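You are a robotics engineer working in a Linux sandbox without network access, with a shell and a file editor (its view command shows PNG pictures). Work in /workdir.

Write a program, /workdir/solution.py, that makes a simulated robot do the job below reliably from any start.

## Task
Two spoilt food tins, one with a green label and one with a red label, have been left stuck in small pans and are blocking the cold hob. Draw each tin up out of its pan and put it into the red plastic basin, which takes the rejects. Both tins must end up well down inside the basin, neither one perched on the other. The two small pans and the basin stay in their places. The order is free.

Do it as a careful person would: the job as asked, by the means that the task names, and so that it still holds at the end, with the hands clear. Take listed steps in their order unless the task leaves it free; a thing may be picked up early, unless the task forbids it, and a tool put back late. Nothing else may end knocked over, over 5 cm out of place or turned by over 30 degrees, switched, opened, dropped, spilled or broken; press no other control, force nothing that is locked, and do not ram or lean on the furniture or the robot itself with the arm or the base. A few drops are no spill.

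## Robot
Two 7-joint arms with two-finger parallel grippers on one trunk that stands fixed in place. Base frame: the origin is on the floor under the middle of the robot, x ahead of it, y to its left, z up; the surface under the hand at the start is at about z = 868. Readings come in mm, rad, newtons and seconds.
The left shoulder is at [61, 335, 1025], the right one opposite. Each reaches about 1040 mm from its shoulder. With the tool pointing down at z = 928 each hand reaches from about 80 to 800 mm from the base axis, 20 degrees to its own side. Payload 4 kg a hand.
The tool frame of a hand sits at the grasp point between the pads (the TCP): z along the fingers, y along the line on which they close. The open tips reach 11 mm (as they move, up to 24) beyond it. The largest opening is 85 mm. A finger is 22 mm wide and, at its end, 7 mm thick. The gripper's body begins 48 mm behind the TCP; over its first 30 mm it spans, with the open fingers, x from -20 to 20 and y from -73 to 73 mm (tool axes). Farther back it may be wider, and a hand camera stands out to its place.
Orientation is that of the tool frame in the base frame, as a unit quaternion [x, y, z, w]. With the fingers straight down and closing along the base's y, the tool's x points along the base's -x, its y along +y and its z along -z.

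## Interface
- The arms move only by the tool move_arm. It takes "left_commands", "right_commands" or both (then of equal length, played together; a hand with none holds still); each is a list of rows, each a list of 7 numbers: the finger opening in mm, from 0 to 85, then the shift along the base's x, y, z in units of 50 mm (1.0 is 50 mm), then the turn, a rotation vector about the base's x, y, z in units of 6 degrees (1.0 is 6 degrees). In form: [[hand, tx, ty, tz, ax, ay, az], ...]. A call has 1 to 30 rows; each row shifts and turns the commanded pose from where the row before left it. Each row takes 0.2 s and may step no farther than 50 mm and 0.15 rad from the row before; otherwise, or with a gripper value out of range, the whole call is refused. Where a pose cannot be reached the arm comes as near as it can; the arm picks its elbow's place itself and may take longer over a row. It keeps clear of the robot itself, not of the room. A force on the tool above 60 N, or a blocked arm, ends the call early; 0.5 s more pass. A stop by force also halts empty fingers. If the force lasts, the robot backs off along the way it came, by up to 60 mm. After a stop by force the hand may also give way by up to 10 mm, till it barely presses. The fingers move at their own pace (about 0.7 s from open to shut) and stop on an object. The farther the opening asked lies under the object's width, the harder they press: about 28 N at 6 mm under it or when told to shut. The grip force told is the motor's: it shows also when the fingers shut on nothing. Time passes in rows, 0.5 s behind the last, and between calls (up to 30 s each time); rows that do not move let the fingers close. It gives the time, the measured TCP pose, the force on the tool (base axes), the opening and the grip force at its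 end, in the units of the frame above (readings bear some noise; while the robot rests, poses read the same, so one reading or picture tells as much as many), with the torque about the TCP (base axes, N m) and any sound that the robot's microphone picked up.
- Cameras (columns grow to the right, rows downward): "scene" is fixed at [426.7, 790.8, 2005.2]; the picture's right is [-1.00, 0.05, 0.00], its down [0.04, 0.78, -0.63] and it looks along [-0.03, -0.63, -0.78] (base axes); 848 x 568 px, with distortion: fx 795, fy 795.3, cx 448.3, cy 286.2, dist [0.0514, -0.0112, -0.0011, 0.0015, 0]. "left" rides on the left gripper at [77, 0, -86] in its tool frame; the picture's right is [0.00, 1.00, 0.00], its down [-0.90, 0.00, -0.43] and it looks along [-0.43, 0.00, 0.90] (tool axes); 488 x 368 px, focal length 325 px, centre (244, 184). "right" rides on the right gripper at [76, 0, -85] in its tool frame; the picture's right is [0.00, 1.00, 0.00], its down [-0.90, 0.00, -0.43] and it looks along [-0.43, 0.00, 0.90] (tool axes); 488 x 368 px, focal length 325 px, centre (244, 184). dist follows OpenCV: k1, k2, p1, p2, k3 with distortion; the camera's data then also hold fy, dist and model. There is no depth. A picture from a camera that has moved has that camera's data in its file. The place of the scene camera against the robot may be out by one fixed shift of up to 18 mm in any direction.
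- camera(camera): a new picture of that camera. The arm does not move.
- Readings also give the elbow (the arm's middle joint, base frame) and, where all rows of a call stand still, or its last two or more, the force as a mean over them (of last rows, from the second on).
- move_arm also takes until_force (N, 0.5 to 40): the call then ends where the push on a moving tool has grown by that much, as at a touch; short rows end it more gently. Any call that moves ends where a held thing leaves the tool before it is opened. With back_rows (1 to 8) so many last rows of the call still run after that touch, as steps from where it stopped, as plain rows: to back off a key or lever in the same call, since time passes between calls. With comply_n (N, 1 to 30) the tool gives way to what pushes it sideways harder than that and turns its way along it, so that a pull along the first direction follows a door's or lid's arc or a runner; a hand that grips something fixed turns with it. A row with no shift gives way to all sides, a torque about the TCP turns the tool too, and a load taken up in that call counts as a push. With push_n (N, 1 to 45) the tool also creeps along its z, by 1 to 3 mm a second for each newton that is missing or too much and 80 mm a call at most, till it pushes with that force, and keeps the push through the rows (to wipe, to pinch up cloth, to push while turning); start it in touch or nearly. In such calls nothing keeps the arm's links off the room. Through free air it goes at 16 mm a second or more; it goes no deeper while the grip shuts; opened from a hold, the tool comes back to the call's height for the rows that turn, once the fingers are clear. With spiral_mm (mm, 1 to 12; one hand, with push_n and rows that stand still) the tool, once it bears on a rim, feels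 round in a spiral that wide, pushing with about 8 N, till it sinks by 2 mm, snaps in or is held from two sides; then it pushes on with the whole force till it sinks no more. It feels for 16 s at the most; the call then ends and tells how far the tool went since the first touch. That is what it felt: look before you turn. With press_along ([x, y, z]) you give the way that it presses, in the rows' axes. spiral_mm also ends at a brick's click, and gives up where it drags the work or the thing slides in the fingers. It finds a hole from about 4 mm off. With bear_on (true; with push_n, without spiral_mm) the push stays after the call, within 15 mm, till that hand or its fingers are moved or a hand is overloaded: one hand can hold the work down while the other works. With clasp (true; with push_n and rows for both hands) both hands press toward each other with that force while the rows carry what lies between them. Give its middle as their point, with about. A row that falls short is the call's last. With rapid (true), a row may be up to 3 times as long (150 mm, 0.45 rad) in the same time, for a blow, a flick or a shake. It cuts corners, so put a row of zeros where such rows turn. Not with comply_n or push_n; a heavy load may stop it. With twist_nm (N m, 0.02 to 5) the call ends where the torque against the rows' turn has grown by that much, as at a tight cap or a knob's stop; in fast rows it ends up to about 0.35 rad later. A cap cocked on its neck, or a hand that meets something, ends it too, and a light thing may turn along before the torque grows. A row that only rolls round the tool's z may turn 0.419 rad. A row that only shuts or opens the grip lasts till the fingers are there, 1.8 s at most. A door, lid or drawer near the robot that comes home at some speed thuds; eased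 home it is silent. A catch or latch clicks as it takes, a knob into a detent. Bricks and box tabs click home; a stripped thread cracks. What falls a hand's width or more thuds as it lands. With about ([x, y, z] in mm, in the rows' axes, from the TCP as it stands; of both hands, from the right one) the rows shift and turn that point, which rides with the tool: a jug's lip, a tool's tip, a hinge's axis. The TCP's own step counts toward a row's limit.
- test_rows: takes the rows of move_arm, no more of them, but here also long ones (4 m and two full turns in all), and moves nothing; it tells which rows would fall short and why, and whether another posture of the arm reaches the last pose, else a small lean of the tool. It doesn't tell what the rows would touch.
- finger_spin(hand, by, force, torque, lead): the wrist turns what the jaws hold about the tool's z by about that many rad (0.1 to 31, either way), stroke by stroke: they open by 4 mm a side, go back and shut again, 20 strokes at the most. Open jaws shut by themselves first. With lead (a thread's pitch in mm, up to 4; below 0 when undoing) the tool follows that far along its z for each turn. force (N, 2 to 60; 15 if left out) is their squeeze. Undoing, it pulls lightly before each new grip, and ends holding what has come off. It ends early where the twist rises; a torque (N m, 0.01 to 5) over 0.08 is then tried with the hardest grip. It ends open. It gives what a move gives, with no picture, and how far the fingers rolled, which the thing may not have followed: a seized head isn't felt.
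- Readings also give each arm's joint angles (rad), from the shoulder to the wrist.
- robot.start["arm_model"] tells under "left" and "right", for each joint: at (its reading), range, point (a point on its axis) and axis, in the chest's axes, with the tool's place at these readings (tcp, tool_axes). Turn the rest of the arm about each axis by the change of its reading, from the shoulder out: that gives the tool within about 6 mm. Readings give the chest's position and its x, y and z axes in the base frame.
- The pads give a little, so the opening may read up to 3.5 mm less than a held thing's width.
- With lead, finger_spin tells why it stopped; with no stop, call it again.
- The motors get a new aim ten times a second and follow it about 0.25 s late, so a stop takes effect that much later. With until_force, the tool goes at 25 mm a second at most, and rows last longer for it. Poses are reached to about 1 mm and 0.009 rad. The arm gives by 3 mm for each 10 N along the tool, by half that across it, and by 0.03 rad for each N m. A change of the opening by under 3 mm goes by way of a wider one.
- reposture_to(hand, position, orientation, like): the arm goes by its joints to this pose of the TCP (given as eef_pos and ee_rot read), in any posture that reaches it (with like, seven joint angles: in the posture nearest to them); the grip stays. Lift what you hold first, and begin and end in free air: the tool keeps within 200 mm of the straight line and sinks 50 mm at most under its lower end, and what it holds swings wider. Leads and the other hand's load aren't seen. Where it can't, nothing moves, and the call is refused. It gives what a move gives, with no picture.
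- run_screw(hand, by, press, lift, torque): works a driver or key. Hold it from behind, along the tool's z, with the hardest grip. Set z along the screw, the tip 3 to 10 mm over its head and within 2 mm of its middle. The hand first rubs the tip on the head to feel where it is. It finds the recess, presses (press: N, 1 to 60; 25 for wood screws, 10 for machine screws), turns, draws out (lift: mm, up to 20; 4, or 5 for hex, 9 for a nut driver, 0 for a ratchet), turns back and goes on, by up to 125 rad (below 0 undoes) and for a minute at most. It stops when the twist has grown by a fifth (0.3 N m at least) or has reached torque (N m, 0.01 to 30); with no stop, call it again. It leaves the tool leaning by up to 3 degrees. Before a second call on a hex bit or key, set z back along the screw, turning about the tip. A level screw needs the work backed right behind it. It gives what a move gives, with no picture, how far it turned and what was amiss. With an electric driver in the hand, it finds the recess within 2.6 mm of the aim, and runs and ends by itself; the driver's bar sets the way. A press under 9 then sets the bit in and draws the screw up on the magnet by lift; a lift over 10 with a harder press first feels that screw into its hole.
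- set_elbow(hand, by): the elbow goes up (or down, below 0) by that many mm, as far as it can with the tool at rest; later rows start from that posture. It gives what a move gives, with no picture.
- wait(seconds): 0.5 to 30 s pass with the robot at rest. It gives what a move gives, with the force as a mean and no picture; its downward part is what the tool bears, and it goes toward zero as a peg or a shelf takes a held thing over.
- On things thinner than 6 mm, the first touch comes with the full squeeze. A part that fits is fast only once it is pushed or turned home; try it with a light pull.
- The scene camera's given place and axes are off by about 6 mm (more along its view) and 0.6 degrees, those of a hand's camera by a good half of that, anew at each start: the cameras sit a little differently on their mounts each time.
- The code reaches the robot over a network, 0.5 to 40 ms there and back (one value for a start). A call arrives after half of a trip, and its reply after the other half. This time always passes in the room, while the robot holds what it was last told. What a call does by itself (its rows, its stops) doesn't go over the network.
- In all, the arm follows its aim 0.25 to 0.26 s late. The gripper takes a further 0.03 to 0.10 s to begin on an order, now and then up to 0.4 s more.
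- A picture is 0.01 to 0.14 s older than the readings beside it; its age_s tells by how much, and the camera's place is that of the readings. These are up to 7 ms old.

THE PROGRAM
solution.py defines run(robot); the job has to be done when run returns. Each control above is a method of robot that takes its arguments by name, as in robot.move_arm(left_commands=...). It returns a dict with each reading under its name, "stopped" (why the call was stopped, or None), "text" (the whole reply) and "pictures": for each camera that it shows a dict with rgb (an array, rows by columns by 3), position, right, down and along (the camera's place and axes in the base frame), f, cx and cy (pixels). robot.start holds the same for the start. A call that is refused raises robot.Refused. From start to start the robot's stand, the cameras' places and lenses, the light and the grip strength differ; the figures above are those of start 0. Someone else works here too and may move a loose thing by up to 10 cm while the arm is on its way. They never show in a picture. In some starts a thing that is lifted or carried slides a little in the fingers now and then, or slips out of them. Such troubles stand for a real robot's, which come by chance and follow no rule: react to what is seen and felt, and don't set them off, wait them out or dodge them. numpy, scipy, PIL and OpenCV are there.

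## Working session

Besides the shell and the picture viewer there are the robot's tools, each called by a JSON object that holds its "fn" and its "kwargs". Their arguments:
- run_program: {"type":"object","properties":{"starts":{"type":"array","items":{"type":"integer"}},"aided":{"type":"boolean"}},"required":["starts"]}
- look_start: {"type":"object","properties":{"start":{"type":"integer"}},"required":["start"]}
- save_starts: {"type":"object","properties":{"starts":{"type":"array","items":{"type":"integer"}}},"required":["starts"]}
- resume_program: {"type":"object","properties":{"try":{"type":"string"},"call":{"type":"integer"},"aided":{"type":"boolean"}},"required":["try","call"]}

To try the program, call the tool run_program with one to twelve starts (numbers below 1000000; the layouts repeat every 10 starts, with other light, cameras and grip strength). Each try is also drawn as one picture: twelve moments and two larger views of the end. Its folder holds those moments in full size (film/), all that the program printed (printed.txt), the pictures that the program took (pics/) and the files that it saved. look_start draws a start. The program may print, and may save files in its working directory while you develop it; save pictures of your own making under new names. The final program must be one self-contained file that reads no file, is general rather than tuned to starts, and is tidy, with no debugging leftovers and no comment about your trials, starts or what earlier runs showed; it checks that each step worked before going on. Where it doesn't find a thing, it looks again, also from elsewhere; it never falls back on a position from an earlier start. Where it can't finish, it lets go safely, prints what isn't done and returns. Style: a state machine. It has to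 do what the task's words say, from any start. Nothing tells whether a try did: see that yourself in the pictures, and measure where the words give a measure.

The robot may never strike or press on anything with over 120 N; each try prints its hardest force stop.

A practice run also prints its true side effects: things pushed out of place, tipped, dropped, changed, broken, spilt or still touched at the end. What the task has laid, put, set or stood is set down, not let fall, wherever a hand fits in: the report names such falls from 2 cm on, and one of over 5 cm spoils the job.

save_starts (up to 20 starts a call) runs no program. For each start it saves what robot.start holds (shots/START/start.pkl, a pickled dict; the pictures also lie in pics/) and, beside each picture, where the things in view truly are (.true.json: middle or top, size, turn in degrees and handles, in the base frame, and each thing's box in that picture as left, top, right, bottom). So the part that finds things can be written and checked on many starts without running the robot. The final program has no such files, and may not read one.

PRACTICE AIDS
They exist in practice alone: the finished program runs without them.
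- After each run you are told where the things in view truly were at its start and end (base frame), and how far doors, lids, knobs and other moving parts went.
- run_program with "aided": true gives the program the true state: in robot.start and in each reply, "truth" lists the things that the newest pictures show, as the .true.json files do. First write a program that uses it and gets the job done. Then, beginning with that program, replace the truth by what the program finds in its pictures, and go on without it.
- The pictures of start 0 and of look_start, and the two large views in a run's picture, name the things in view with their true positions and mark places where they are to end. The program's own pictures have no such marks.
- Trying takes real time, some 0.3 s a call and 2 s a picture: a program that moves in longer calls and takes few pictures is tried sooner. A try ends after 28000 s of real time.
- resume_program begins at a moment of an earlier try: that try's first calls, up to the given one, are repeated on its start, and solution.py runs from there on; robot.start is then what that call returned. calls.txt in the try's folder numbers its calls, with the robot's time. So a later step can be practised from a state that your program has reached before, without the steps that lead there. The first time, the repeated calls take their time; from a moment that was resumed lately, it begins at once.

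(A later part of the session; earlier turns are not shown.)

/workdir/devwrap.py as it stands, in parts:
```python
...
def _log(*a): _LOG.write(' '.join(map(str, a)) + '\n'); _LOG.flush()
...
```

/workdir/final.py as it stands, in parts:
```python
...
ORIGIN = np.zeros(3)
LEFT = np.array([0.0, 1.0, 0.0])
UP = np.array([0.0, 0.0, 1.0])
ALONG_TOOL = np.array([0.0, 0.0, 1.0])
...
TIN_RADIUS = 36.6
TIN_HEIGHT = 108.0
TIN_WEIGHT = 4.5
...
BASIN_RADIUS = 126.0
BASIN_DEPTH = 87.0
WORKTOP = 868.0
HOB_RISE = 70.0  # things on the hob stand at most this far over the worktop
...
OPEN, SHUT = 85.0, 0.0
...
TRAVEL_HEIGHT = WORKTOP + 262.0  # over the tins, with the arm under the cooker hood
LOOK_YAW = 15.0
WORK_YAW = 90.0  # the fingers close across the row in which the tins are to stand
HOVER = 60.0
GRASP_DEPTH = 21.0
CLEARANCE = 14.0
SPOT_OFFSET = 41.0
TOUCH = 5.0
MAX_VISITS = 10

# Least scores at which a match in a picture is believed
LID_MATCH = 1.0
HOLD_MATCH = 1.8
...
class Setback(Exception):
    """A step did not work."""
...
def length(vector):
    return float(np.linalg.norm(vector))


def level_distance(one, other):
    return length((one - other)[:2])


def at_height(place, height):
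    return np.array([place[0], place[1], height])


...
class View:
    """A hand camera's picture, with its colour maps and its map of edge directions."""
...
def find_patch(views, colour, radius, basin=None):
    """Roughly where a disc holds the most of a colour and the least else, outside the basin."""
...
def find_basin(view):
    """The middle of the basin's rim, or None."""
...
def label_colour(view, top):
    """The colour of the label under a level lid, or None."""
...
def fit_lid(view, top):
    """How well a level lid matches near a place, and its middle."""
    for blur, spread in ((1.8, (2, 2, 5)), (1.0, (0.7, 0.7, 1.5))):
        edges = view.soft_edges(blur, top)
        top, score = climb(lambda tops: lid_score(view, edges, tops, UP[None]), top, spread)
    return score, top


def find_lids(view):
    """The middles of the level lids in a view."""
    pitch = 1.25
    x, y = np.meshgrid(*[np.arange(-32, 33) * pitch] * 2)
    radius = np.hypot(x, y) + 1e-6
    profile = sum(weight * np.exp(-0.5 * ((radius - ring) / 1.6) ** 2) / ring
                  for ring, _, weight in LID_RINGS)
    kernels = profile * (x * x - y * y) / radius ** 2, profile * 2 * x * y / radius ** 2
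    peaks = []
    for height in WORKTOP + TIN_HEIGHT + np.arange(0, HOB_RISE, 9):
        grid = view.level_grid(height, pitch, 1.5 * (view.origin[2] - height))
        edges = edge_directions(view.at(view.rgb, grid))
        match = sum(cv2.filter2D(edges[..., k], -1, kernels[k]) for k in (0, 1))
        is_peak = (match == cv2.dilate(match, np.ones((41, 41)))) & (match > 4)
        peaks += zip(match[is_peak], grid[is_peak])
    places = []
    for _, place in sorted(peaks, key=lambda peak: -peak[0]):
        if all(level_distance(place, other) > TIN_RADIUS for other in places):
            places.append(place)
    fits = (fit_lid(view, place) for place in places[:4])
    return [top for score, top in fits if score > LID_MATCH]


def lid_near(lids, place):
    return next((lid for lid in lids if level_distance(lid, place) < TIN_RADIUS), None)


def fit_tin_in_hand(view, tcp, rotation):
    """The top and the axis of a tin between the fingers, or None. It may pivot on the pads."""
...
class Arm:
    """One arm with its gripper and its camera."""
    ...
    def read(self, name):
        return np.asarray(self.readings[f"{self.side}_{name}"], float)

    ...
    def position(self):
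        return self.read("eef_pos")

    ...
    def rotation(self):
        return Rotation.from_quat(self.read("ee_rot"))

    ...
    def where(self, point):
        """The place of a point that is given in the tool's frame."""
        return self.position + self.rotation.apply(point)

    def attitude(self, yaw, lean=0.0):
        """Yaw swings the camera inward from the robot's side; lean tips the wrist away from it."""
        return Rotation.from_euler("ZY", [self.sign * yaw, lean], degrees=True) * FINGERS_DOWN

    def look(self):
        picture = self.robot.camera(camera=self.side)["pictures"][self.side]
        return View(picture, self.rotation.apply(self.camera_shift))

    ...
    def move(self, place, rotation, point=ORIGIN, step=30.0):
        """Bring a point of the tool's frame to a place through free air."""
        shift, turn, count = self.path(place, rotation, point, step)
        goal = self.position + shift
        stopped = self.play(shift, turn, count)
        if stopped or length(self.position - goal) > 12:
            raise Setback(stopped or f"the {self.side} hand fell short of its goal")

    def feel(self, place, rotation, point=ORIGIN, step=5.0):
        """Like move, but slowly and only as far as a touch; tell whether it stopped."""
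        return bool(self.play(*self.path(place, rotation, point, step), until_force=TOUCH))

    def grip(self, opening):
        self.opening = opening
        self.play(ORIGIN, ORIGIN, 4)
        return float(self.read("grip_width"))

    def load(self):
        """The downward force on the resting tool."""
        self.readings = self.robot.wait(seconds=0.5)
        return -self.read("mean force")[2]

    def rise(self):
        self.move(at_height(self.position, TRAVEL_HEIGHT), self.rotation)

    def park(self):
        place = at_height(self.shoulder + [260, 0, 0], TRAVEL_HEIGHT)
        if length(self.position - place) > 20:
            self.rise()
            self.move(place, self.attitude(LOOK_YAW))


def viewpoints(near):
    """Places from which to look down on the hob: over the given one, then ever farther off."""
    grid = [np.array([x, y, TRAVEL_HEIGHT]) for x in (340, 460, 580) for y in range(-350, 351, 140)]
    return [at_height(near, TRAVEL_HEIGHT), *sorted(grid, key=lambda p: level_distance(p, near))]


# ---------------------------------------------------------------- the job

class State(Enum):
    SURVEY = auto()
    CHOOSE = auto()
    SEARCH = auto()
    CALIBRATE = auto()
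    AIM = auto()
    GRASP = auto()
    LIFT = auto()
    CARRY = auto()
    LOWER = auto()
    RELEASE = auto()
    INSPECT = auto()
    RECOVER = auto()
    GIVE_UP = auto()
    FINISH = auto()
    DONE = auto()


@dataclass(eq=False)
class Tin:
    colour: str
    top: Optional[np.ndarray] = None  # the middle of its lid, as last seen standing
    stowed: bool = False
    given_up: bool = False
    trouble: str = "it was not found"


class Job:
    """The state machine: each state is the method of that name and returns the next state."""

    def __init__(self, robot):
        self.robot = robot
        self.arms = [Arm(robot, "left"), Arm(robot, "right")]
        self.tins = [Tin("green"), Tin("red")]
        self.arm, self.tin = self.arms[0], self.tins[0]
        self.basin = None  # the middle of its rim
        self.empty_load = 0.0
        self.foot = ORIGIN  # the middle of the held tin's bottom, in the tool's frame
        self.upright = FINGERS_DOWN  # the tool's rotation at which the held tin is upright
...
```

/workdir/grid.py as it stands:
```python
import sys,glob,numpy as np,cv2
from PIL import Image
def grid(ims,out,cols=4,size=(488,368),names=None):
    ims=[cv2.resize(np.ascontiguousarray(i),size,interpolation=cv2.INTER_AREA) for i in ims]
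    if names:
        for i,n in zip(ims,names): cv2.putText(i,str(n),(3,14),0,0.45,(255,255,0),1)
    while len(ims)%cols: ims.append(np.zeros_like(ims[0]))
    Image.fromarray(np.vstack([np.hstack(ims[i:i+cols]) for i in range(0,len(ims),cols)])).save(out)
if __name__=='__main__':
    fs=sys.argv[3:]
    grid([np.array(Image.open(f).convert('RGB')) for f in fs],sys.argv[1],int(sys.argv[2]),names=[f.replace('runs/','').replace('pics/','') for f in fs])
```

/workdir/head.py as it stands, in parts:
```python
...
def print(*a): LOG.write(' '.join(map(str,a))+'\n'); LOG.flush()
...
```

```bash
cd /workdir && grep -h "find_lids" runs/00[56]_start*/log.txt | grep -E "'(0\.9[0-9]|1\.[012][0-9])'" | cut -c1-150; grep -l "'1.18'" runs/006*/log.txt; grep -h "GRASP    ->\|LIFT     ->\|CARRY    ->\|LOWER    ->" runs/006_start{29,30,33,34}/log.txt | sed -E 's/ top\[.*foot/ foot/' | cut -c1-120
```

```text
        find_lids [array([ 422. , -184.7, 1032.1])] ['1.08', '0.53', '0.59', '0.63']
        find_lids [array([ 523.7,  112.7, 1015.2])] ['1.08', '0.28', '0.36', '0.52']
        find_lids [array([ 520.4,  114.1, 1026.7]), array([ 518.1,   25.5, 1026.6])] ['1.45', '1.11', '0.60', '0.54']
        find_lids [array([ 570.1,   64.2, 1021.4])] ['1.29', '0.58', '0.49', '0.36']
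        find_lids [array([ 427.8, -232.8, 1032.2]), array([ 568.4, -222.6,  957.7])] ['2.11', '1.08', '0.42', '0.57']
        find_lids [array([ 521.4,   63.9, 1017.6])] ['1.20', '0.39', '0.52', '0.46']
        find_lids [array([ 425.3, -238. , 1032.9]), array([ 568.9, -228.9,  954.4])] ['2.08', '1.07', '0.42', '0.55']
        find_lids [array([ 476.7, -233.1, 1036.1]), array([ 617.9, -222.9,  961.5])] ['2.09', '1.02', '0.41', '0.58']
        find_lids [array([ 571.5,   62.2, 1018.3])] ['1.27', '0.56', '0.47', '0.56']
        find_lids [array([ 569.6,   63.2, 1023.8])] ['1.87', '0.94', '0.69', '0.59']
        find_lids [array([ 424. , -236.2, 1023.3])] ['1.18', '0.59', '0.64', '0.52']
runs/006_start32/log.txt
  31.7 green left  GRASP    ->LIFT      tcp[ 427.1  283.5 1003.4] w74.1 foot[-0.2 -1.1 88.4]  
  35.4 green left  LIFT     ->CARRY     tcp[ 428.   283.1 1131.5] w73.5 foot[ 0.8 -1.1 93.6]  
  37.8 green left  CARRY    ->LOWER     tcp[ 520.   113.5 1136.6] w73.5 foot[ 2.3 -0.5 94.3]  
  46.3 green left  LOWER    ->RELEASE   tcp[ 521.7  114.9 1008.4] w73.5 foot[ 2.3 -0.5 94.3]  
  77.5 red   right GRASP    ->LIFT      tcp[ 427.9 -185.3 1002. ] w74.0 foot[ 0.7  0.6 88. ]  
  80.5 red   right LIFT     ->CARRY     tcp[ 427.7 -184.3 1129.3] w74.0 foot[-0.7  0.2 89.3]  
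  83.0 red   right CARRY    ->LOWER     tcp[ 517.6   28.6 1130.5] w74.0 foot[-0.5  1.1 89.3]  
  92.9 red   right LOWER    ->RELEASE   tcp[ 521.9   28.3 1001.8] w74.0 foot[-0.5  1.1 89.3]  
  29.3 green left  GRASP    ->LIFT      tcp[ 427.1  283.4 1003.1] w73.8 foot[-0.1 -0.1 88.8]  
  31.2 green left  LIFT     ->RECOVER   tcp[ 426.4  284.1 1109.5] w0.1 foot[-0.1 -0.1 88.8]  SETBACK stopped in row 7 (l
  48.8 green left  GRASP    ->LIFT      tcp[ 427.4  286.6 1002.3] w74.2 foot[-0.6  0.6 88.2]  
  51.7 green left  LIFT     ->CARRY     tcp[ 427.2  287.3 1130.3] w74.2 foot[-0.4 -0.1 88.8]  
  54.2 green left  CARRY    ->LOWER     tcp[ 516.8  107.5 1131.1] w74.2 foot[ 0.9  0.1 88.6]  
  62.7 green left  LOWER    ->RELEASE   tcp[ 521.1  113.6 1002.4] w74.2 foot[ 0.9  0.1 88.6]  
  93.5 red   right GRASP    ->LIFT      tcp[ 427.9 -185.7 1001.4] w73.9 foot[-0.9 -1.  88.3]  
  96.4 red   right LIFT     ->CARRY     tcp[ 428.1 -185.2 1128.1] w73.9 foot[-1.2 -1.3 89.2]  
  99.0 red   right CARRY    ->LOWER     tcp[ 520.1   29.6 1129. ] w73.9 foot[-1.4 -1.1 88.7]  
 109.2 red   right LOWER    ->RELEASE   tcp[523.7  28.4 998.7] w73.9 foot[-1.4 -1.1 88.7]  
  30.7 green left  GRASP    ->LIFT      tcp[ 427.9  283.2 1000.7] w74.1 foot[ 0.4  0.1 85.8]  
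  33.7 green left  LIFT     ->CARRY     tcp[ 427.6  283.5 1129.9] w74.1 foot[-0.7 -0.7 87.3]  
  36.9 green left  CARRY    ->LOWER     tcp[ 518.4  109.8 1131.2] w74.1 foot[ 0.9 -0.3 86.4]  
  46.1 green left  LOWER    ->RELEASE   tcp[ 521.7  114.2 1001. ] w74.1 foot[ 0.9 -0.3 86.4]  
  78.6 red   right GRASP    ->LIFT      tcp[ 427.5 -186.4 1002. ] w73.9 foot[ 1.3  0.5 88.5]  
  81.6 red   right LIFT     ->CARRY     tcp[ 427.4 -187.5 1129.3] w73.9 foot[ 0.2 -0.2 89.5]  
  84.1 red   right CARRY    ->LOWER     tcp[ 520.    31.2 1130.9] w73.2 foot[ 0.1  0.2 97.2]  
  93.8 red   right LOWER    ->RELEASE   tcp[ 521.2   25.1 1011.2] w73.2 foot[ 0.1  0.2 97.2]  
  31.0 green left  GRASP    ->LIFT      tcp[ 476.6  233.4 1002.4] w73.8 foot[ 0.2 -0.  86.4]  
  33.4 green left  LIFT     ->RECOVER   tcp[ 476.1  234.2 1128. ] w0.1 foot[ 0.2 -0.  86.4]  SETBACK stopped in row 7 (l
  51.3 green left  GRASP    ->LIFT      tcp[ 482.8  233.8 1003.1] w73.6 foot[ 1.1  0.5 86.9]  
  54.3 green left  LIFT     ->CARRY     tcp[ 482.7  234.  1129. ] w73.6 foot[ 1.4  0.4 88.5]  
  56.7 green left  CARRY    ->LOWER     tcp[ 565.8   61.4 1130. ] w73.6 foot[ 2.1  0.5 88.1]  
  65.2 green left  LOWER    ->RELEASE   tcp[ 572.2   64.5 1003.6] w73.6 foot[ 2.1  0.5 88.1]  
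  96.0 red   right GRASP    ->LIFT      tcp[ 477.8 -235.2 1002. ] w74.1 foot[ 0.7 -0.  88.1]  
  98.9 red   right LIFT     ->CARRY     tcp[ 477.2 -236.3 1129.2] w74.1 foot[-1.4 -0.5 89.3]  
 101.4 red   right CARRY    ->LOWER     tcp[ 569.1  -20.9 1131.9] w74.1 foot[-1.2  0.  88.6]  
 111.0 red   right LOWER    ->RELEASE   tcp[ 571.4  -21.8 1002. ] w74.1 foot[-1.2  0.  88.6]  
```

```bash
cd /workdir && cp final.py final_v1.py && python3 - <<'E'
s=open('final.py').read()
def rep(a,b):
    global s
    assert s.count(a)==1,a
    s=s.replace(a,b)
s=s[:s.index("# ---------------------------------------------------------------- the job")]
rep("""HOVER = 60.0
GRASP_DEPTH = 21.0
CLEARANCE = 14.0
SPOT_OFFSET = 41.0
TOUCH = 5.0
MAX_VISITS = 10
""","""HOVER = 60.0  # of the TCP over a lid while aiming
GRASP_DEPTH = 21.0  # of the TCP under a lid
SHALLOW_DEPTH = 12.0  # the same, where the pan's rim is in the way
SPOT_OFFSET = 41.0  # of each tin from the basin's middle
TOUCH_FORCE = 5.0
MAX_VISITS = 10  # to one state for one tin
""")
rep("until_force=TOUCH)","until_force=TOUCH_FORCE)")
rep("LID_MATCH = 1.0","LID_MATCH = 0.9")
rep('''"""The middles of the level lids in a view."""''','''"""The middles of the level lids in a view, the clearest first."""''')
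rep("""    fits = (fit_lid(view, place) for place in places[:4])
    return [top for score, top in fits if score > LID_MATCH]
""","""    fits = sorted((fit_lid(view, place) for place in places[:4]), key=lambda fit: -fit[0])
    return [top for score, top in fits if score > LID_MATCH and top[2] > heights[0] - 12]
""")
rep("""    peaks = []
    for height in WORKTOP + TIN_HEIGHT + np.arange(0, HOB_RISE, 9):
""","""    heights, peaks = WORKTOP + TIN_HEIGHT + np.arange(0, HOB_RISE, 9), []
    for height in heights:
""")
rep('''def lid_near(lids, place):
    return next((lid for lid in lids if level_distance(lid, place) < TIN_RADIUS), None)
''','''def lid_near(view, place):
    """The middle of a level lid at about that place, or None."""
    return next((lid for lid in find_lids(view) if level_distance(lid, place) < TIN_RADIUS), None)


def find_tins(view):
    """The middles of the lids of standing tins, by the colour of the label."""
    return {label_colour(view, lid): lid for lid in reversed(find_lids(view))}
''')
rep('''    """Places from which to look down on the hob: over the given one, then ever farther off."""
    grid = [np.array([x, y, TRAVEL_HEIGHT]) for x in (340, 460, 580) for y in range(-350, 351, 140)]
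    return [at_height(near, TRAVEL_HEIGHT), *sorted(grid, key=lambda p: level_distance(p, near))]
''','''    """Places from which to look down on the hob: first at the target, then ever farther off."""
    first = at_height(target - [40, 0, 0], TRAVEL_HEIGHT)
    grid = [np.array([x, y, TRAVEL_HEIGHT]) for x in (340, 460, 580) for y in range(-350, 351, 140)]
    first = np.clip(first, grid[0], grid[-1])
    return [first, *sorted(grid, key=lambda place: level_distance(place, first))]
''')
rep("def viewpoints(near):","def viewpoints(target):")
s+='''# ---------------------------------------------------------------- the job

class State(Enum):
    SURVEY = auto()
    INSPECT = auto()
    CHOOSE = auto()
    SEARCH = auto()
    CALIBRATE = auto()
    AIM = auto()
    GRASP = auto()
    LIFT = auto()
    CARRY = auto()
    LOWER = auto()
    RELEASE = auto()
    RECOVER = auto()
    PUT_BACK = auto()
    GIVE_UP = auto()
    FINISH = auto()
    DONE = auto()


@dataclass(eq=False)
class Tin:
    colour: str
    top: np.ndarray  # the middle of its lid: measured if seen is set, else only a guess
    seen: bool = False
    grasp_depth: float = GRASP_DEPTH
    given_up: bool = False
    trouble: str = "it was not found"


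class Job:
    """The state machine: each state is the method of that name and returns the next state."""

    def __init__(self, robot):
        self.robot = robot
        self.arms = [Arm(robot, "left"), Arm(robot, "right")]
        between_hands = np.mean([arm.position for arm in self.arms], axis=0)
        self.tins = [Tin("green", between_hands), Tin("red", between_hands)]
        self.basin = between_hands  # the middle of its rim, once it has been seen
        self.arm, self.tin = self.arms[0], self.tins[0]
        self.empty_load = 0.0
        self.foot = ORIGIN  # the middle of the held tin's bottom, in the tool's frame
        self.pivot = 0.0  # by how much the held tin has swung on the pads
        self.retries_in_hand = 0

    def run(self):
        state, visits = State.SURVEY, Counter()
        while state is not State.DONE:
            visits[self.tin, state] += 1
            if visits[self.tin, state] > MAX_VISITS and not self.tin.given_up:
                state = State.GIVE_UP
            state = self.step(state)

    def step(self, state):
        try:
            return getattr(self, state.name.lower())()
        except (Setback, self.robot.Refused) as setback:
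            self.tin.trouble = str(setback)
            return State.FINISH if self.tin.given_up else State.RECOVER

    # ---- what is known

    @property
    def floor(self):
        return self.basin[2] - BASIN_DEPTH

    def other(self, tin):
        return next(other for other in self.tins if other is not tin)

    def spots(self, place):
        """The two places for tins on the basin's floor, the one nearer to this place first."""
        across = np.copysign(SPOT_OFFSET, place[1] - self.basin[1]) * LEFT
        return at_height(self.basin + across, self.floor), at_height(self.basin - across, self.floor)

    def free_spot(self):
        other = self.other(self.tin)
        return self.spots(other.top)[1] if self.in_basin(other) else self.spots(self.tin.top)[0]

    def in_basin(self, tin):
        return (tin.seen and level_distance(tin.top, self.basin) < BASIN_RADIUS / 2
                and abs(tin.top[2] - TIN_HEIGHT - self.floor) < 15)

    def leaves_room(self, tin):
        return level_distance(tin.top, self.spots(tin.top)[1]) > 2 * TIN_RADIUS + 3

    def is_done(self, tin):
        return self.in_basin(tin) and (self.leaves_room(tin) or self.in_basin(self.other(tin)))

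    # ---- looking and moving

    def take_arm(self, place):
        """Go on with the arm on that side, once the other one is out of its way."""
        self.arm, idle = self.arms if place[1] > 0 else reversed(self.arms)
        idle.park()

    def look_from(self, place):
        self.take_arm(place)
        self.arm.move(place, self.arm.attitude(LOOK_YAW))
        return self.arm.look()

    def note_tins(self, view):
        tops = find_tins(view)
        for tin in self.tins:
            if tin.colour in tops:
                tin.top, tin.seen = tops[tin.colour], True

    def sight_lid(self, yaw, lean=0.0):
        """Point the hand at the lid from close by and tell where it shows."""
        self.arm.move(self.tin.top, self.arm.attitude(yaw, lean), HOVER * ALONG_TOOL)
        top = lid_near(self.arm.look(), self.tin.top)
        if top is None:
            raise Setback("it is no longer where it was seen")
        return top

    def measure_hold(self, view):
        """See how the tin sits between the fingers."""
        pose = fit_tin_in_hand(view, self.arm.position, self.arm.rotation)
        if pose is None:
            raise Setback("it does not show between the fingers")
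        top, axis = self.arm.rotation.inv().apply([pose[0] - self.arm.position, pose[1]])
        self.foot, self.pivot = top - TIN_HEIGHT * axis, np.degrees(np.arcsin(axis[0]))

    def upright(self, yaw=WORK_YAW):
        """The hand's attitude in which the held tin hangs plumb."""
        return self.arm.attitude(yaw, self.pivot if abs(self.pivot) > 2.5 else 0.0)

    def hold_over(self, place, yaw=WORK_YAW):
        self.arm.move(at_height(place, TRAVEL_HEIGHT - self.foot[2]), self.upright(yaw), self.foot)

    def set_down(self, place):
        """Lower the held tin onto a place; tell whether it came to rest there."""
        self.hold_over(place)
        touched = (self.arm.feel(place + 15 * UP, self.upright(), self.foot)
                   or self.arm.feel(place - 20 * UP, self.upright(), self.foot, step=3.0))
        if not self.arm.holding:
            raise Setback("it slipped out of the fingers")
        return touched and self.arm.where(self.foot)[2] < place[2] + 12

    # ---- states

    def survey(self):
        """Tell by their colours roughly where the basin and the tins are."""
        views = [View(self.robot.start["pictures"][arm.side]) for arm in self.arms]
        basin = find_patch(views, "red", BASIN_RADIUS)
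        self.basin = self.basin if basin is None else basin
        for tin in self.tins:
            label = find_patch(views, tin.colour, TIN_RADIUS / 3, basin)
            tin.top = self.basin if label is None else label + [TIN_RADIUS, 0, 0]
        for arm in self.arms:
            arm.rise()
        return State.INSPECT

    def inspect(self):
        """Look into the basin: where it is, and which tins stand in it."""
        for tin in self.tins:
            tin.seen = False
        for place in viewpoints(self.basin):
            view = self.look_from(place)
            basin = find_basin(view)
            if basin is not None:
                self.basin = basin
                if level_distance(place, viewpoints(basin)[0]) > 25:
                    return State.INSPECT
                self.note_tins(view)
                return State.CHOOSE
        for tin in self.tins:
            tin.trouble = "the basin was not found"
        return State.FINISH

    def choose(self):
        for tin in self.tins:
            if not (self.is_done(tin) or tin.given_up):
                self.tin = tin
                return State.SEARCH
        return State.FINISH

    def search(self):
        """Look from place after place for a lid over a label of the tin's colour."""
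        self.tin.seen = False
        for place in viewpoints(self.tin.top):
            self.note_tins(self.look_from(place))
            if self.is_done(self.tin):
                return State.CHOOSE
            if self.tin.seen:
                self.take_arm(self.tin.top)
                return State.AIM if self.arm.calibrated else State.CALIBRATE
        self.tin.trouble = "it was not found standing anywhere on the hob"
        return State.GIVE_UP

    def calibrate(self):
        """Find the camera's shift on its mount from how the lid seems to move as the hand turns."""
        equations, sightings = [], []
        for yaw, lean in ((LOOK_YAW, 0), (WORK_YAW, 25), (WORK_YAW, -5)):
            sightings.extend(self.sight_lid(yaw, lean))
            equations.extend(np.hstack([np.eye(3), -self.arm.rotation.as_matrix()]))
        solution = np.linalg.lstsq(equations, sightings, rcond=None)[0]
        if length(equations @ solution - sightings) > 3 or length(solution[3:]) > 25:
            raise Setback("the views of its lid do not agree")
        self.tin.top, self.arm.camera_shift = solution[:3], solution[3:]
        self.arm.calibrated = True
        return State.AIM

    def aim(self):
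        """Centre the open hand over the lid."""
        self.tin.top = self.sight_lid(WORK_YAW)
        if level_distance(self.tin.top, self.arm.where(HOVER * ALONG_TOOL)) > 6:
            return State.AIM
        self.empty_load = self.arm.load()
        return State.GRASP

    def grasp(self):
        """Slide the fingers down beside the tin, staying off the pan, and shut them."""
        arm, tin, down = self.arm, self.tin, self.arm.attitude(WORK_YAW)
        arm.move(tin.top + 22 * UP, down)
        if arm.feel(tin.top - tin.grasp_depth * UP, down):
            arm.move(at_height(tin.top, arm.position[2] + 5), down)
        if arm.position[2] > tin.top[2] - 5:
            raise Setback("the fingers do not get down beside it")
        self.measure_hold(arm.look())
        if length(self.foot[:2]) > 7:
            raise Setback("it is not in the middle between the fingers")
        if abs(arm.grip(SHUT) - 2 * TIN_RADIUS) > 2.5:
            tin.grasp_depth = SHALLOW_DEPTH
            arm.grip(OPEN)
            raise Setback("the fingers did not shut on the tin alone")
        tin.seen, self.retries_in_hand = False, 0
        return State.LIFT

    def lift(self):
        """Draw the tin straight up; check that it came alone and is still held well."""
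        self.hold_over(self.arm.where(self.foot))
        weight = self.arm.load() - self.empty_load
        if not self.arm.holding:
            raise Setback("it slipped out of the fingers")
        if weight > 1.3 * TIN_WEIGHT:
            self.tin.trouble, self.tin.grasp_depth = "the pan came up with it", SHALLOW_DEPTH
            return State.PUT_BACK
        self.measure_hold(self.arm.look())
        if self.foot[2] > TIN_HEIGHT:
            self.tin.trouble = "it slid down to the fingertips"
            return State.PUT_BACK
        return State.CARRY

    def carry(self):
        """Bring the tin over its spot and see where the basin and the other tin are now."""
        for yaw in (WORK_YAW, LOOK_YAW, 2 * WORK_YAW - LOOK_YAW):
            self.hold_over(self.free_spot(), yaw)
            view = self.arm.look()
            basin = find_basin(view)
            if basin is not None:
                break
        else:
            raise Setback("the basin is no longer where it was seen")
        self.measure_hold(view)
        other, shift = self.other(self.tin), basin - self.basin
        if self.in_basin(other):
            top = lid_near(view, other.top + shift)
            other.top = other.top + shift if top is None else top
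        self.basin = basin
        if self.in_basin(other) and not self.leaves_room(other):
            raise Setback("the other tin is in its way")
        return State.CARRY if length(shift[:2]) > 15 else State.LOWER

    def lower(self):
        if not self.set_down(self.free_spot()):
            raise Setback("it did not come to rest on the basin's floor")
        return State.RELEASE

    def release(self):
        self.tin.top = self.arm.where(self.foot) + TIN_HEIGHT * UP
        if self.arm.grip(OPEN) < OPEN - 3:
            raise Setback("the fingers did not open")
        self.arm.rise()
        return State.CHOOSE if self.tin.given_up else State.INSPECT

    def recover(self):
        """Get back into free air and go on from where things stand."""
        if self.arm.holding:
            self.arm.rise()
            self.retries_in_hand += 1
            return State.CARRY if self.retries_in_hand <= 2 else State.PUT_BACK
        self.arm.grip(OPEN)
        self.arm.rise()
        self.tin.seen = False
        return State.CHOOSE

    def put_back(self):
        """Stand the held tin back where it was taken from."""
        self.arm.rise()
        self.set_down(self.tin.top - TIN_HEIGHT * UP)
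        return State.RELEASE

    def give_up(self):
        self.tin.given_up = True
        return State.PUT_BACK if self.arm.holding else State.RECOVER

    def finish(self):
        """Take the hands clear and say what is not done."""
        for arm in self.arms:
            try:
                arm.park()
            except (Setback, self.robot.Refused) as setback:
                print(f"Not done: the {arm.side} hand is not parked ({setback}).")
        for tin in self.tins:
            if not self.in_basin(tin):
                print(f"Not done: the {tin.colour} tin does not stand in the basin ({tin.trouble}).")
        return State.DONE


def run(robot):
    Job(robot).run()
'''
open('final.py','w').write(s)
E
cat final.py devwrap.py > solution.py; python3 -m pyflakes final.py 2>&1 | head; wc -l final.py; awk 'length>100' final.py
python3 grid.py v/a.png 4 $(ls runs/005_start20/pics/*right.png | tail -8)
```

```text
python3.13: No module named pyflakes
705 final.py
        return at_height(self.basin + across, self.floor), at_height(self.basin - across, self.floor)
                print(f"Not done: the {tin.colour} tin does not stand in the basin ({tin.trouble}).")
```

View /workdir/v/a.png

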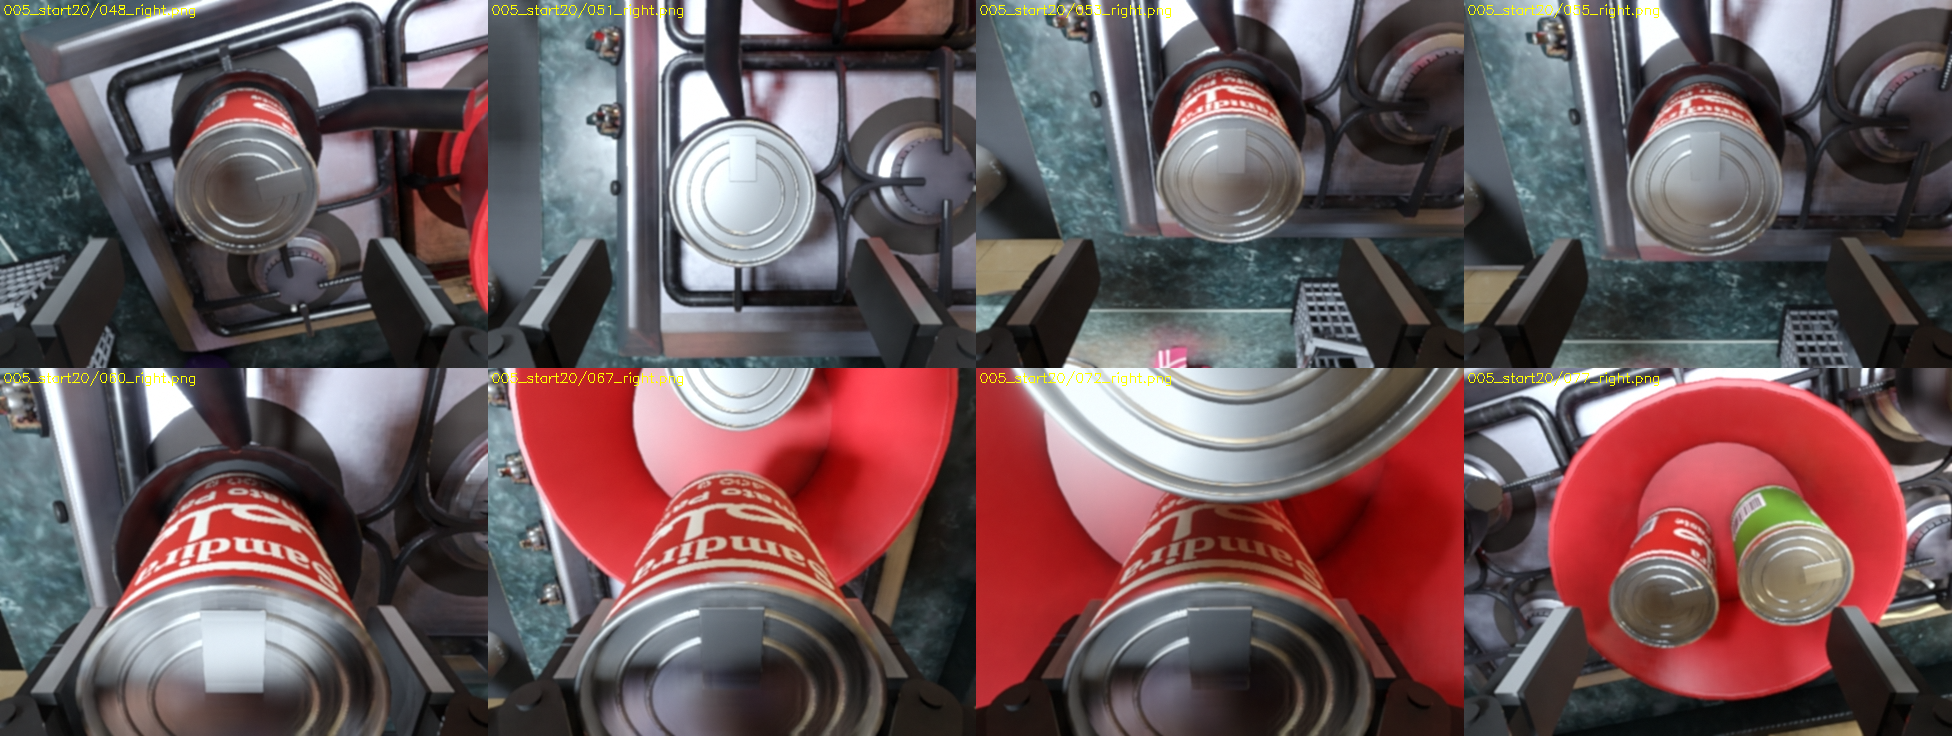

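```bash
cd /workdir && python3 - <<'E'
s=open('final.py').read()
def rep(a,b):
    global s
    assert s.count(a)==1,a
    s=s.replace(a,b)
rep('''        if self.arm.holding:
            self.arm.rise()
            self.retries_in_hand += 1
            return State.CARRY if self.retries_in_hand <= 2 else State.PUT_BACK
        self.arm.grip(OPEN)
        self.arm.rise()
''','''        self.arm.rise()
        if self.arm.holding:
            self.retries_in_hand += 1
            return State.CARRY if self.retries_in_hand <= 2 else State.PUT_BACK
        self.arm.grip(OPEN)
''')
rep('''        self.arm.move(at_height(place, TRAVEL_HEIGHT - self.foot[2]), self.upright(yaw), self.foot)
''','''        aloft = at_height(place, TRAVEL_HEIGHT - self.foot[2])
        self.arm.move(aloft, self.upright(yaw), self.foot, step=20.0)
''')
rep('''        across = np.copysign(SPOT_OFFSET, place[1] - self.basin[1]) * LEFT
        return at_height(self.basin + across, self.floor), at_height(self.basin - across, self.floor)
''','''        middle = at_height(self.basin, self.floor)
        across = np.copysign(SPOT_OFFSET, place[1] - middle[1]) * LEFT
        return middle + across, middle - across
''')
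rep('tin does not stand in the basin (','tin is not down in the basin (')
open('final.py','w').write(s)
E
cat > harness.py <<'E'


# ======== disturbance harness (development only)
_KEYS = [359.3, 321.8, 329.0, 305.3, 313.1, 340.6, 317.4, 387.0, 330.7, 348.2]
_run = run
_seen = Counter()
_flags = {}
def run(robot):
    n = int(np.argmin(np.abs(np.array(_KEYS) - robot.start['left_eef_pos'][0])))
    _log('SCENARIO', n)
    inner = Job.step
    def step(job, state):
        _seen[job.tin.colour, state.name] += 1
        _flags.clear()
        act = SCENARIOS.get(n, {}).get((job.tin.colour, state.name, _seen[job.tin.colour, state.name])) or SCENARIOS.get(n, {}).get((job.tin.colour, state.name, '*'))
        if act: _log('   INJECT', state.name); act(job)
        return inner(job, state)
    Job.step = step
    _run(robot)
def basin_by(*d):
    def f(j):
        j.basin = j.basin + [*d, 0]
        o = j.other(j.tin)
        if o.seen: o.top = o.top + [*d, 0]
    return f
def tin_by(*d):
    def f(j): j.tin.top = j.tin.top + [*d, 0]
    return f
def flag(name): return lambda j: _flags.__setitem__(name, True)
def heavy(j): j.empty_load -= 3
def drop_at(k):
    def f(j):
        j.hold_over(j.tin.top + k * (j.free_spot() - j.tin.top)); j.arm.grip(OPEN); j.arm.grip(SHUT)
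    return f
def swing(a):
    def f(j):
        j.arm.grip(OPEN); j.arm.move(j.arm.position + 3 * UP, j.arm.attitude(WORK_YAW, a)); j.arm.grip(SHUT); j.foot = ORIGIN + [0, 0, 88]
        j.arm.rise()
    return f
_ft, _fb = find_tins, find_basin
def find_tins(v):
    r = _ft(v); _log('        tins', r); return {} if 'blind' in _flags else r
def find_basin(v): return None if 'nobasin' in _flags else _fb(v)
E
cat > scen.py <<'E'
SCENARIOS = {
 0: {('green','CARRY',1): basin_by(70,-70), ('red','CARRY',1): basin_by(-70,-70), ('green','SEARCH',1): tin_by(70,70), ('red','AIM',1): tin_by(0,100)},
 1: {('green','SEARCH',1): flag('blind'), ('red','LIFT',1): heavy, ('red','CARRY',1): basin_by(0,100)},
 2: {('green','LOWER',1): basin_by(0,-35), ('green','GRASP',1): tin_by(30,10), ('red','LOWER',1): basin_by(0,30), ('red','LIFT',1): swing(10)},
 5: {('green','LIFT',1): swing(-8), ('green','CARRY',1): basin_by(-100,0), ('red','SEARCH',1): flag('blind')},
}
E
cat final.py devwrap.py harness.py scen.py > solution.py
cat > show.sh <<'E'
#!/bin/bash
for d in "$@"; do echo "== $d $(cat runs/$d/printed.txt | cut -c1-170)"; grep -E "^ +[0-9.]+ |INJECT|stop " runs/$d/log.txt | grep -v -E "CHOOSE   ->SEARCH" | sed -E 's/ top\[.*foot\[[^]]*\]//; s/ +/ /g; s/stopped in row [0-9]+ \([a-z]+ hand\)//' | cut -c1-${W:-130}; done
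E
chmod +x show.sh
```

```text
(no output)
```

{"fn": "run_program", "kwargs": {"starts": [0,1,2,5], "aided": true}}

```text
start 0: the program ran to its end; ended at 209 s after 123 calls; force stops 0; side effects: none; picture: runs/007_start0/film.png
truly, at the start (base frame, mm): food tin middle [427.0, 283.0, 970.0], turned 180.0 degrees; plastic basin middle [520.0, 70.0, 958.0], turned 180.0 degrees; food tin middle [428.0, -185.0, 970.0], turned 180.0 degrees; steel milk pot middle [427.0, 283.0, 952.0], turned 180.0 degrees; old milk pan middle [428.0, -147.0, 964.0], turned 180.0 degrees; large burner cap middle [432.0, 292.0, 896.0], turned 180.0 degrees; small ring knob middle [304.0, -120.0, 876.0], turned to 0.0 degrees (shut 0.0, open 170.0); simmer ring knob middle [304.0, -48.0, 876.0], turned to 0.0 degrees (shut 0.0, open 170.0); hob spark button middle [309.0, -185.0, 872.0], slid to -0.0 (shut 0.0, open 4.0); medium ring knob middle [304.0, 170.0, 876.0], turned to 0.0 degrees (shut 0.0, open 170.0); wok ring knob middle [304.0, 27.0, 876.0], turned to 0.0 degrees (shut 0.0, open 170.0); near pan support middle [524.0, 289.0, 890.0], turned 180.0 degrees; far pan support middle [524.0, -179.0, 890.0], turned 180.0 degrees; large ring knob middle [304.0, 99.0, 876.0], turned to 0.0 degrees (shut 0.0, open 170.0); wok pan support middle [513.0, 70.0, 890.0], turned 180.0 degrees; medium burner cap middle [612.0, 295.0, 896.0], turned 180.0 degrees
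truly, at the end (base frame, mm): food tin middle [523.0, 114.0, 970.0], turned 180.0 degrees; plastic basin middle [520.0, 70.0, 958.0], turned 180.0 degrees; food tin middle [523.0, 29.0, 970.0], turned 180.0 degrees; steel milk pot middle [427.0, 283.0, 952.0], turned 180.0 degrees; large burner cap middle [432.0, 292.0, 896.0], turned 180.0 degrees; old milk pan middle [428.0, -147.0, 964.0], turned 180.0 degrees; hob spark button middle [309.0, -185.0, 872.0], slid to -0.0 (shut 0.0, open 4.0); medium ring knob middle [304.0, 170.0, 876.0], turned to 0.0 degrees (shut 0.0, open 170.0); fork middle [545.0, -465.0, 927.0], turned 180.0 degrees; near pan support middle [524.0, 289.0, 890.0], turned 180.0 degrees; small ring knob middle [304.0, -120.0, 876.0], turned to 0.0 degrees (shut 0.0, open 170.0); far pan support middle [524.0, -179.0, 890.0], turned 180.0 degrees; medium burner cap middle [612.0, 295.0, 896.0], turned 180.0 degrees; simmer ring knob middle [304.0, -48.0, 876.0], turned to 0.0 degrees (shut 0.0, open 170.0); wok ring knob middle [304.0, 27.0, 876.0], turned to 0.0 degrees (shut 0.0, open 170.0); simmer burner cap middle [610.0, -175.0, 896.0], turned 180.0 degrees
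truly, parts that move: small ring knob turns from 0 (shut) to 170 (open) degrees: 0 at the start, 0 to 0 on the way, 0 at the end; simmer ring knob turns from 0 (shut) to 170 (open) degrees: 0 at the start, 0 to 0 on the way, 0 at the end; hob spark button slides from 0 (shut) to 4 (open) mm: -0 at the start, -0 to -0 on the way, -0 at the end; medium ring knob turns from 0 (shut) to 170 (open) degrees: 0 at the start, 0 to 0 on the way, 0 at the end; wok ring knob turns from 0 (shut) to 170 (open) degrees: 0 at the start, 0 to 0 on the way, 0 at the end; large ring knob turns from 0 (shut) to 170 (open) degrees: 0 at the start, 0 to 0 on the way, 0 at the end

start 1: the program ran to its end; ended at 183 s after 104 calls; force stops 0; side effects: none; picture: runs/007_start1/film.png
truly, at the start (base frame, mm): food tin middle [477.0, 233.0, 970.0], turned 180.0 degrees; plastic basin middle [570.0, 20.0, 958.0], turned 180.0 degrees; food tin middle [478.0, -235.0, 970.0], turned 180.0 degrees; old milk pan middle [478.0, -197.0, 964.0], turned 180.0 degrees; steel milk pot middle [477.0, 233.0, 952.0], turned 180.0 degrees; simmer ring knob middle [354.0, -98.0, 876.0], turned to 0.0 degrees (shut 0.0, open 170.0); wok ring knob middle [354.0, -23.0, 876.0], turned to 0.0 degrees (shut 0.0, open 170.0); medium ring knob middle [354.0, 120.0, 876.0], turned to 0.0 degrees (shut 0.0, open 170.0); small ring knob middle [354.0, -170.0, 876.0], turned to 0.0 degrees (shut 0.0, open 170.0); large burner cap middle [482.0, 242.0, 896.0], turned 180.0 degrees; large ring knob middle [354.0, 49.0, 876.0], turned to 0.0 degrees (shut 0.0, open 170.0); hob spark button middle [359.0, -235.0, 872.0], slid to -0.0 (shut 0.0, open 4.0); wok pan support middle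 [563.0, 20.0, 890.0], turned 180.0 degrees; far pan support middle [574.0, -229.0, 890.0], turned 180.0 degrees; near pan support middle [574.0, 239.0, 890.0], turned 180.0 degrees; simmer burner cap middle [660.0, -225.0, 896.0], turned 180.0 degrees
truly, at the end (base frame, mm): food tin middle [477.0, 233.0, 970.0], turned 180.0 degrees; plastic basin middle [570.0, 20.0, 958.0], turned 180.0 degrees; food tin middle [572.0, -24.0, 970.0], turned -180.0 degrees; steel milk pot middle [477.0, 233.0, 952.0], turned 180.0 degrees; old milk pan middle [478.0, -197.0, 964.0], turned 180.0 degrees; hob spark button middle [359.0, -235.0, 872.0], slid to -0.0 (shut 0.0, open 4.0); large burner cap middle [482.0, 242.0, 896.0], turned 180.0 degrees; small ring knob middle [354.0, -170.0, 876.0], turned to 0.0 degrees (shut 0.0, open 170.0); medium ring knob middle [354.0, 120.0, 876.0], turned to 0.0 degrees (shut 0.0, open 170.0); simmer ring knob middle [354.0, -98.0, 876.0], turned to 0.0 degrees (shut 0.0, open 170.0); far pan support middle [574.0, -229.0, 890.0], turned 180.0 degrees; near pan support middle [574.0, 239.0, 890.0], turned 180.0 degrees; fork middle [595.0, -515.0, 927.0], turned 180.0 degrees; large ring knob middle [354.0, 49.0, 876.0], turned to 0.0 degrees (shut 0.0, open 170.0); wok ring knob middle [354.0, -23.0, 876.0], turned to 0.0 degrees (shut 0.0, open 170.0); medium burner cap middle [662.0, 245.0, 896.0], turned 180.0 degrees
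truly, parts that move: simmer ring knob turns from 0 (shut) to 170 (open) degrees: 0 at the start, 0 to 0 on the way, 0 at the end; wok ring knob turns from 0 (shut) to 170 (open) degrees: 0 at the start, 0 to 0 on the way, 0 at the end; medium ring knob turns from 0 (shut) to 170 (open) degrees: 0 at the start, 0 to 0 on the way, 0 at the end; small ring knob turns from 0 (shut) to 170 (open) degrees: 0 at the start, 0 to 0 on the way, 0 at the end; large ring knob turns from 0 (shut) to 170 (open) degrees: 0 at the start, 0 to 0 on the way, 0 at the end; hob spark button slides from 0 (shut) to 4 (open) mm: -0 at the start, -0 to -0 on the way, -0 at the end; lighter button slides from 0 (shut) to 4 (open) mm: -0 at the start, -0 to -0 on the way, -0 at the end
Not done: the green tin is not down in the basin (it was not found standing anywhere on the hob).

start 2: the program ran to its end; ended at 179 s after 114 calls; force stops 0; side effects: none; picture: runs/007_start2/film.png
truly, at the start (base frame, mm): food tin middle [427.0, 233.0, 970.0], turned -180.0 degrees; plastic basin middle [520.0, 20.0, 958.0], turned -180.0 degrees; food tin middle [428.0, -235.0, 970.0], turned 180.0 degrees; steel milk pot middle [427.0, 233.0, 952.0], turned -180.0 degrees; old milk pan middle [428.0, -197.0, 964.0], turned 180.0 degrees; large burner cap middle [432.0, 242.0, 896.0], turned 180.0 degrees; simmer ring knob middle [304.0, -98.0, 876.0], turned to 0.0 degrees (shut 0.0, open 170.0); medium ring knob middle [304.0, 120.0, 876.0], turned to 0.0 degrees (shut 0.0, open 170.0); wok ring knob middle [304.0, -23.0, 876.0], turned to 0.0 degrees (shut 0.0, open 170.0); small ring knob middle [304.0, -170.0, 876.0], turned to 0.0 degrees (shut 0.0, open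 170.0); large ring knob middle [304.0, 49.0, 876.0], turned to 0.0 degrees (shut 0.0, open 170.0); hob spark button middle [309.0, -235.0, 872.0], slid to -0.0 (shut 0.0, open 4.0); wok pan support middle [513.0, 20.0, 890.0], turned 180.0 degrees; near pan support middle [524.0, 239.0, 890.0], turned 180.0 degrees; far pan support middle [524.0, -228.0, 890.0], turned 180.0 degrees; simmer burner cap middle [610.0, -225.0, 896.0], turned 180.0 degrees
truly, at the end (base frame, mm): food tin middle [522.0, 65.0, 970.0], turned 179.0 degrees; plastic basin middle [520.0, 20.0, 958.0], turned 180.0 degrees; food tin middle [521.0, -19.0, 970.0], turned 179.0 degrees; steel milk pot middle [427.0, 233.0, 952.0], turned 180.0 degrees; old milk pan middle [428.0, -197.0, 964.0], turned 180.0 degrees; hob spark button middle [309.0, -235.0, 872.0], slid to -0.0 (shut 0.0, open 4.0); large burner cap middle [432.0, 242.0, 896.0], turned 180.0 degrees; small ring knob middle [304.0, -170.0, 876.0], turned to 0.0 degrees (shut 0.0, open 170.0); medium ring knob middle [304.0, 120.0, 876.0], turned to 0.0 degrees (shut 0.0, open 170.0); near pan support middle [524.0, 239.0, 890.0], turned -180.0 degrees; far pan support middle [524.0, -228.0, 890.0], turned 180.0 degrees; fork middle [545.0, -515.0, 927.0], turned 180.0 degrees; simmer ring knob middle [304.0, -98.0, 876.0], turned to 0.0 degrees (shut 0.0, open 170.0); large ring knob middle [304.0, 49.0, 876.0], turned to 0.0 degrees (shut 0.0, open 170.0); medium burner cap middle [612.0, 245.0, 896.0], turned 180.0 degrees; simmer burner cap middle [610.0, -225.0, 896.0], turned 180.0 degrees
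truly, parts that move: simmer ring knob turns from 0 (shut) to 170 (open) degrees: 0 at the start, 0 to 0 on the way, 0 at the end; medium ring knob turns from 0 (shut) to 170 (open) degrees: 0 at the start, 0 to 0 on the way, 0 at the end; wok ring knob turns from 0 (shut) to 170 (open) degrees: 0 at the start, 0 to 0 on the way, 0 at the end; small ring knob turns from 0 (shut) to 170 (open) degrees: 0 at the start, 0 to 0 on the way, 0 at the end; large ring knob turns from 0 (shut) to 170 (open) degrees: 0 at the start, 0 to 0 on the way, 0 at the end; hob spark button slides from 0 (shut) to 4 (open) mm: -0 at the start, -0 to -0 on the way, -0 at the end

start 5: the program ran to its end; ended at 155 s after 97 calls; force stops 0; side effects: none; picture: runs/007_start5/film.png
truly, at the start (base frame, mm): food tin middle [427.0, 233.0, 970.0], turned 180.0 degrees; plastic basin middle [520.0, 20.0, 958.0], turned 180.0 degrees; food tin middle [428.0, -235.0, 970.0], turned 180.0 degrees; old milk pan middle [428.0, -197.0, 964.0], turned 180.0 degrees; steel milk pot middle [427.0, 233.0, 952.0], turned 180.0 degrees; simmer ring knob middle [304.0, -98.0, 876.0], turned to 0.0 degrees (shut 0.0, open 170.0); small ring knob middle [304.0, -170.0, 876.0], turned to 0.0 degrees (shut 0.0, open 170.0); wok ring knob middle [304.0, -23.0, 876.0], turned to 0.0 degrees (shut 0.0, open 170.0); hob spark button middle [309.0, -235.0, 872.0], slid to -0.0 (shut 0.0, open 4.0); large burner cap middle [432.0, 242.0, 896.0], turned 180.0 degrees; medium ring knob middle [304.0, 120.0, 876.0], turned to 0.0 degrees (shut 0.0, open 170.0); large ring knob middle [304.0, 49.0, 876.0], turned to 0.0 degrees (shut 0.0, open 170.0); far pan support middle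 [524.0, -229.0, 890.0], turned 180.0 degrees; wok pan support middle [513.0, 20.0, 890.0], turned 180.0 degrees; near pan support middle [524.0, 239.0, 890.0], turned 180.0 degrees; simmer burner cap middle [610.0, -225.0, 896.0], turned 180.0 degrees
truly, at the end (base frame, mm): food tin middle [521.0, 64.0, 970.0], turned -178.0 degrees; plastic basin middle [520.0, 20.0, 958.0], turned 180.0 degrees; food tin middle [428.0, -235.0, 970.0], turned 180.0 degrees; steel milk pot middle [427.0, 233.0, 952.0], turned 180.0 degrees; old milk pan middle [428.0, -197.0, 964.0], turned 180.0 degrees; large burner cap middle [432.0, 242.0, 896.0], turned 180.0 degrees; hob spark button middle [309.0, -235.0, 872.0], slid to -0.0 (shut 0.0, open 4.0); small ring knob middle [304.0, -170.0, 876.0], turned to 0.0 degrees (shut 0.0, open 170.0); medium ring knob middle [304.0, 120.0, 876.0], turned to 0.0 degrees (shut 0.0, open 170.0); near pan support middle [524.0, 239.0, 890.0], turned 180.0 degrees; far pan support middle [524.0, -229.0, 890.0], turned 180.0 degrees; fork middle [545.0, -515.0, 927.0], turned 180.0 degrees; simmer ring knob middle [304.0, -98.0, 876.0], turned to 0.0 degrees (shut 0.0, open 170.0); large ring knob middle [304.0, 49.0, 876.0], turned to 0.0 degrees (shut 0.0, open 170.0); medium burner cap middle [612.0, 245.0, 896.0], turned 180.0 degrees; simmer burner cap middle [610.0, -225.0, 896.0], turned 180.0 degrees
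truly, parts that move: simmer ring knob turns from 0 (shut) to 170 (open) degrees: 0 at the start, 0 to 0 on the way, 0 at the end; small ring knob turns from 0 (shut) to 170 (open) degrees: 0 at the start, 0 to 0 on the way, 0 at the end; wok ring knob turns from 0 (shut) to 170 (open) degrees: 0 at the start, 0 to 0 on the way, 0 at the end; hob spark button slides from 0 (shut) to 4 (open) mm: -0 at the start, -0 to -0 on the way, -0 at the end; medium ring knob turns from 0 (shut) to 170 (open) degrees: 0 at the start, 0 to 0 on the way, 0 at the end; large ring knob turns from 0 (shut) to 170 (open) degrees: 0 at the start, 0 to 0 on the way, 0 at the end; hob gas valve turns from 90 (shut) to 0 (open) degrees: 0 at the start, 0 to 0 on the way, 0 at the end; lighter button slides from 0 (shut) to 4 (open) mm: -0 at the start, -0 to -0 on the way, -0 at the end
Not done: the red tin is not down in the basin (None).
```

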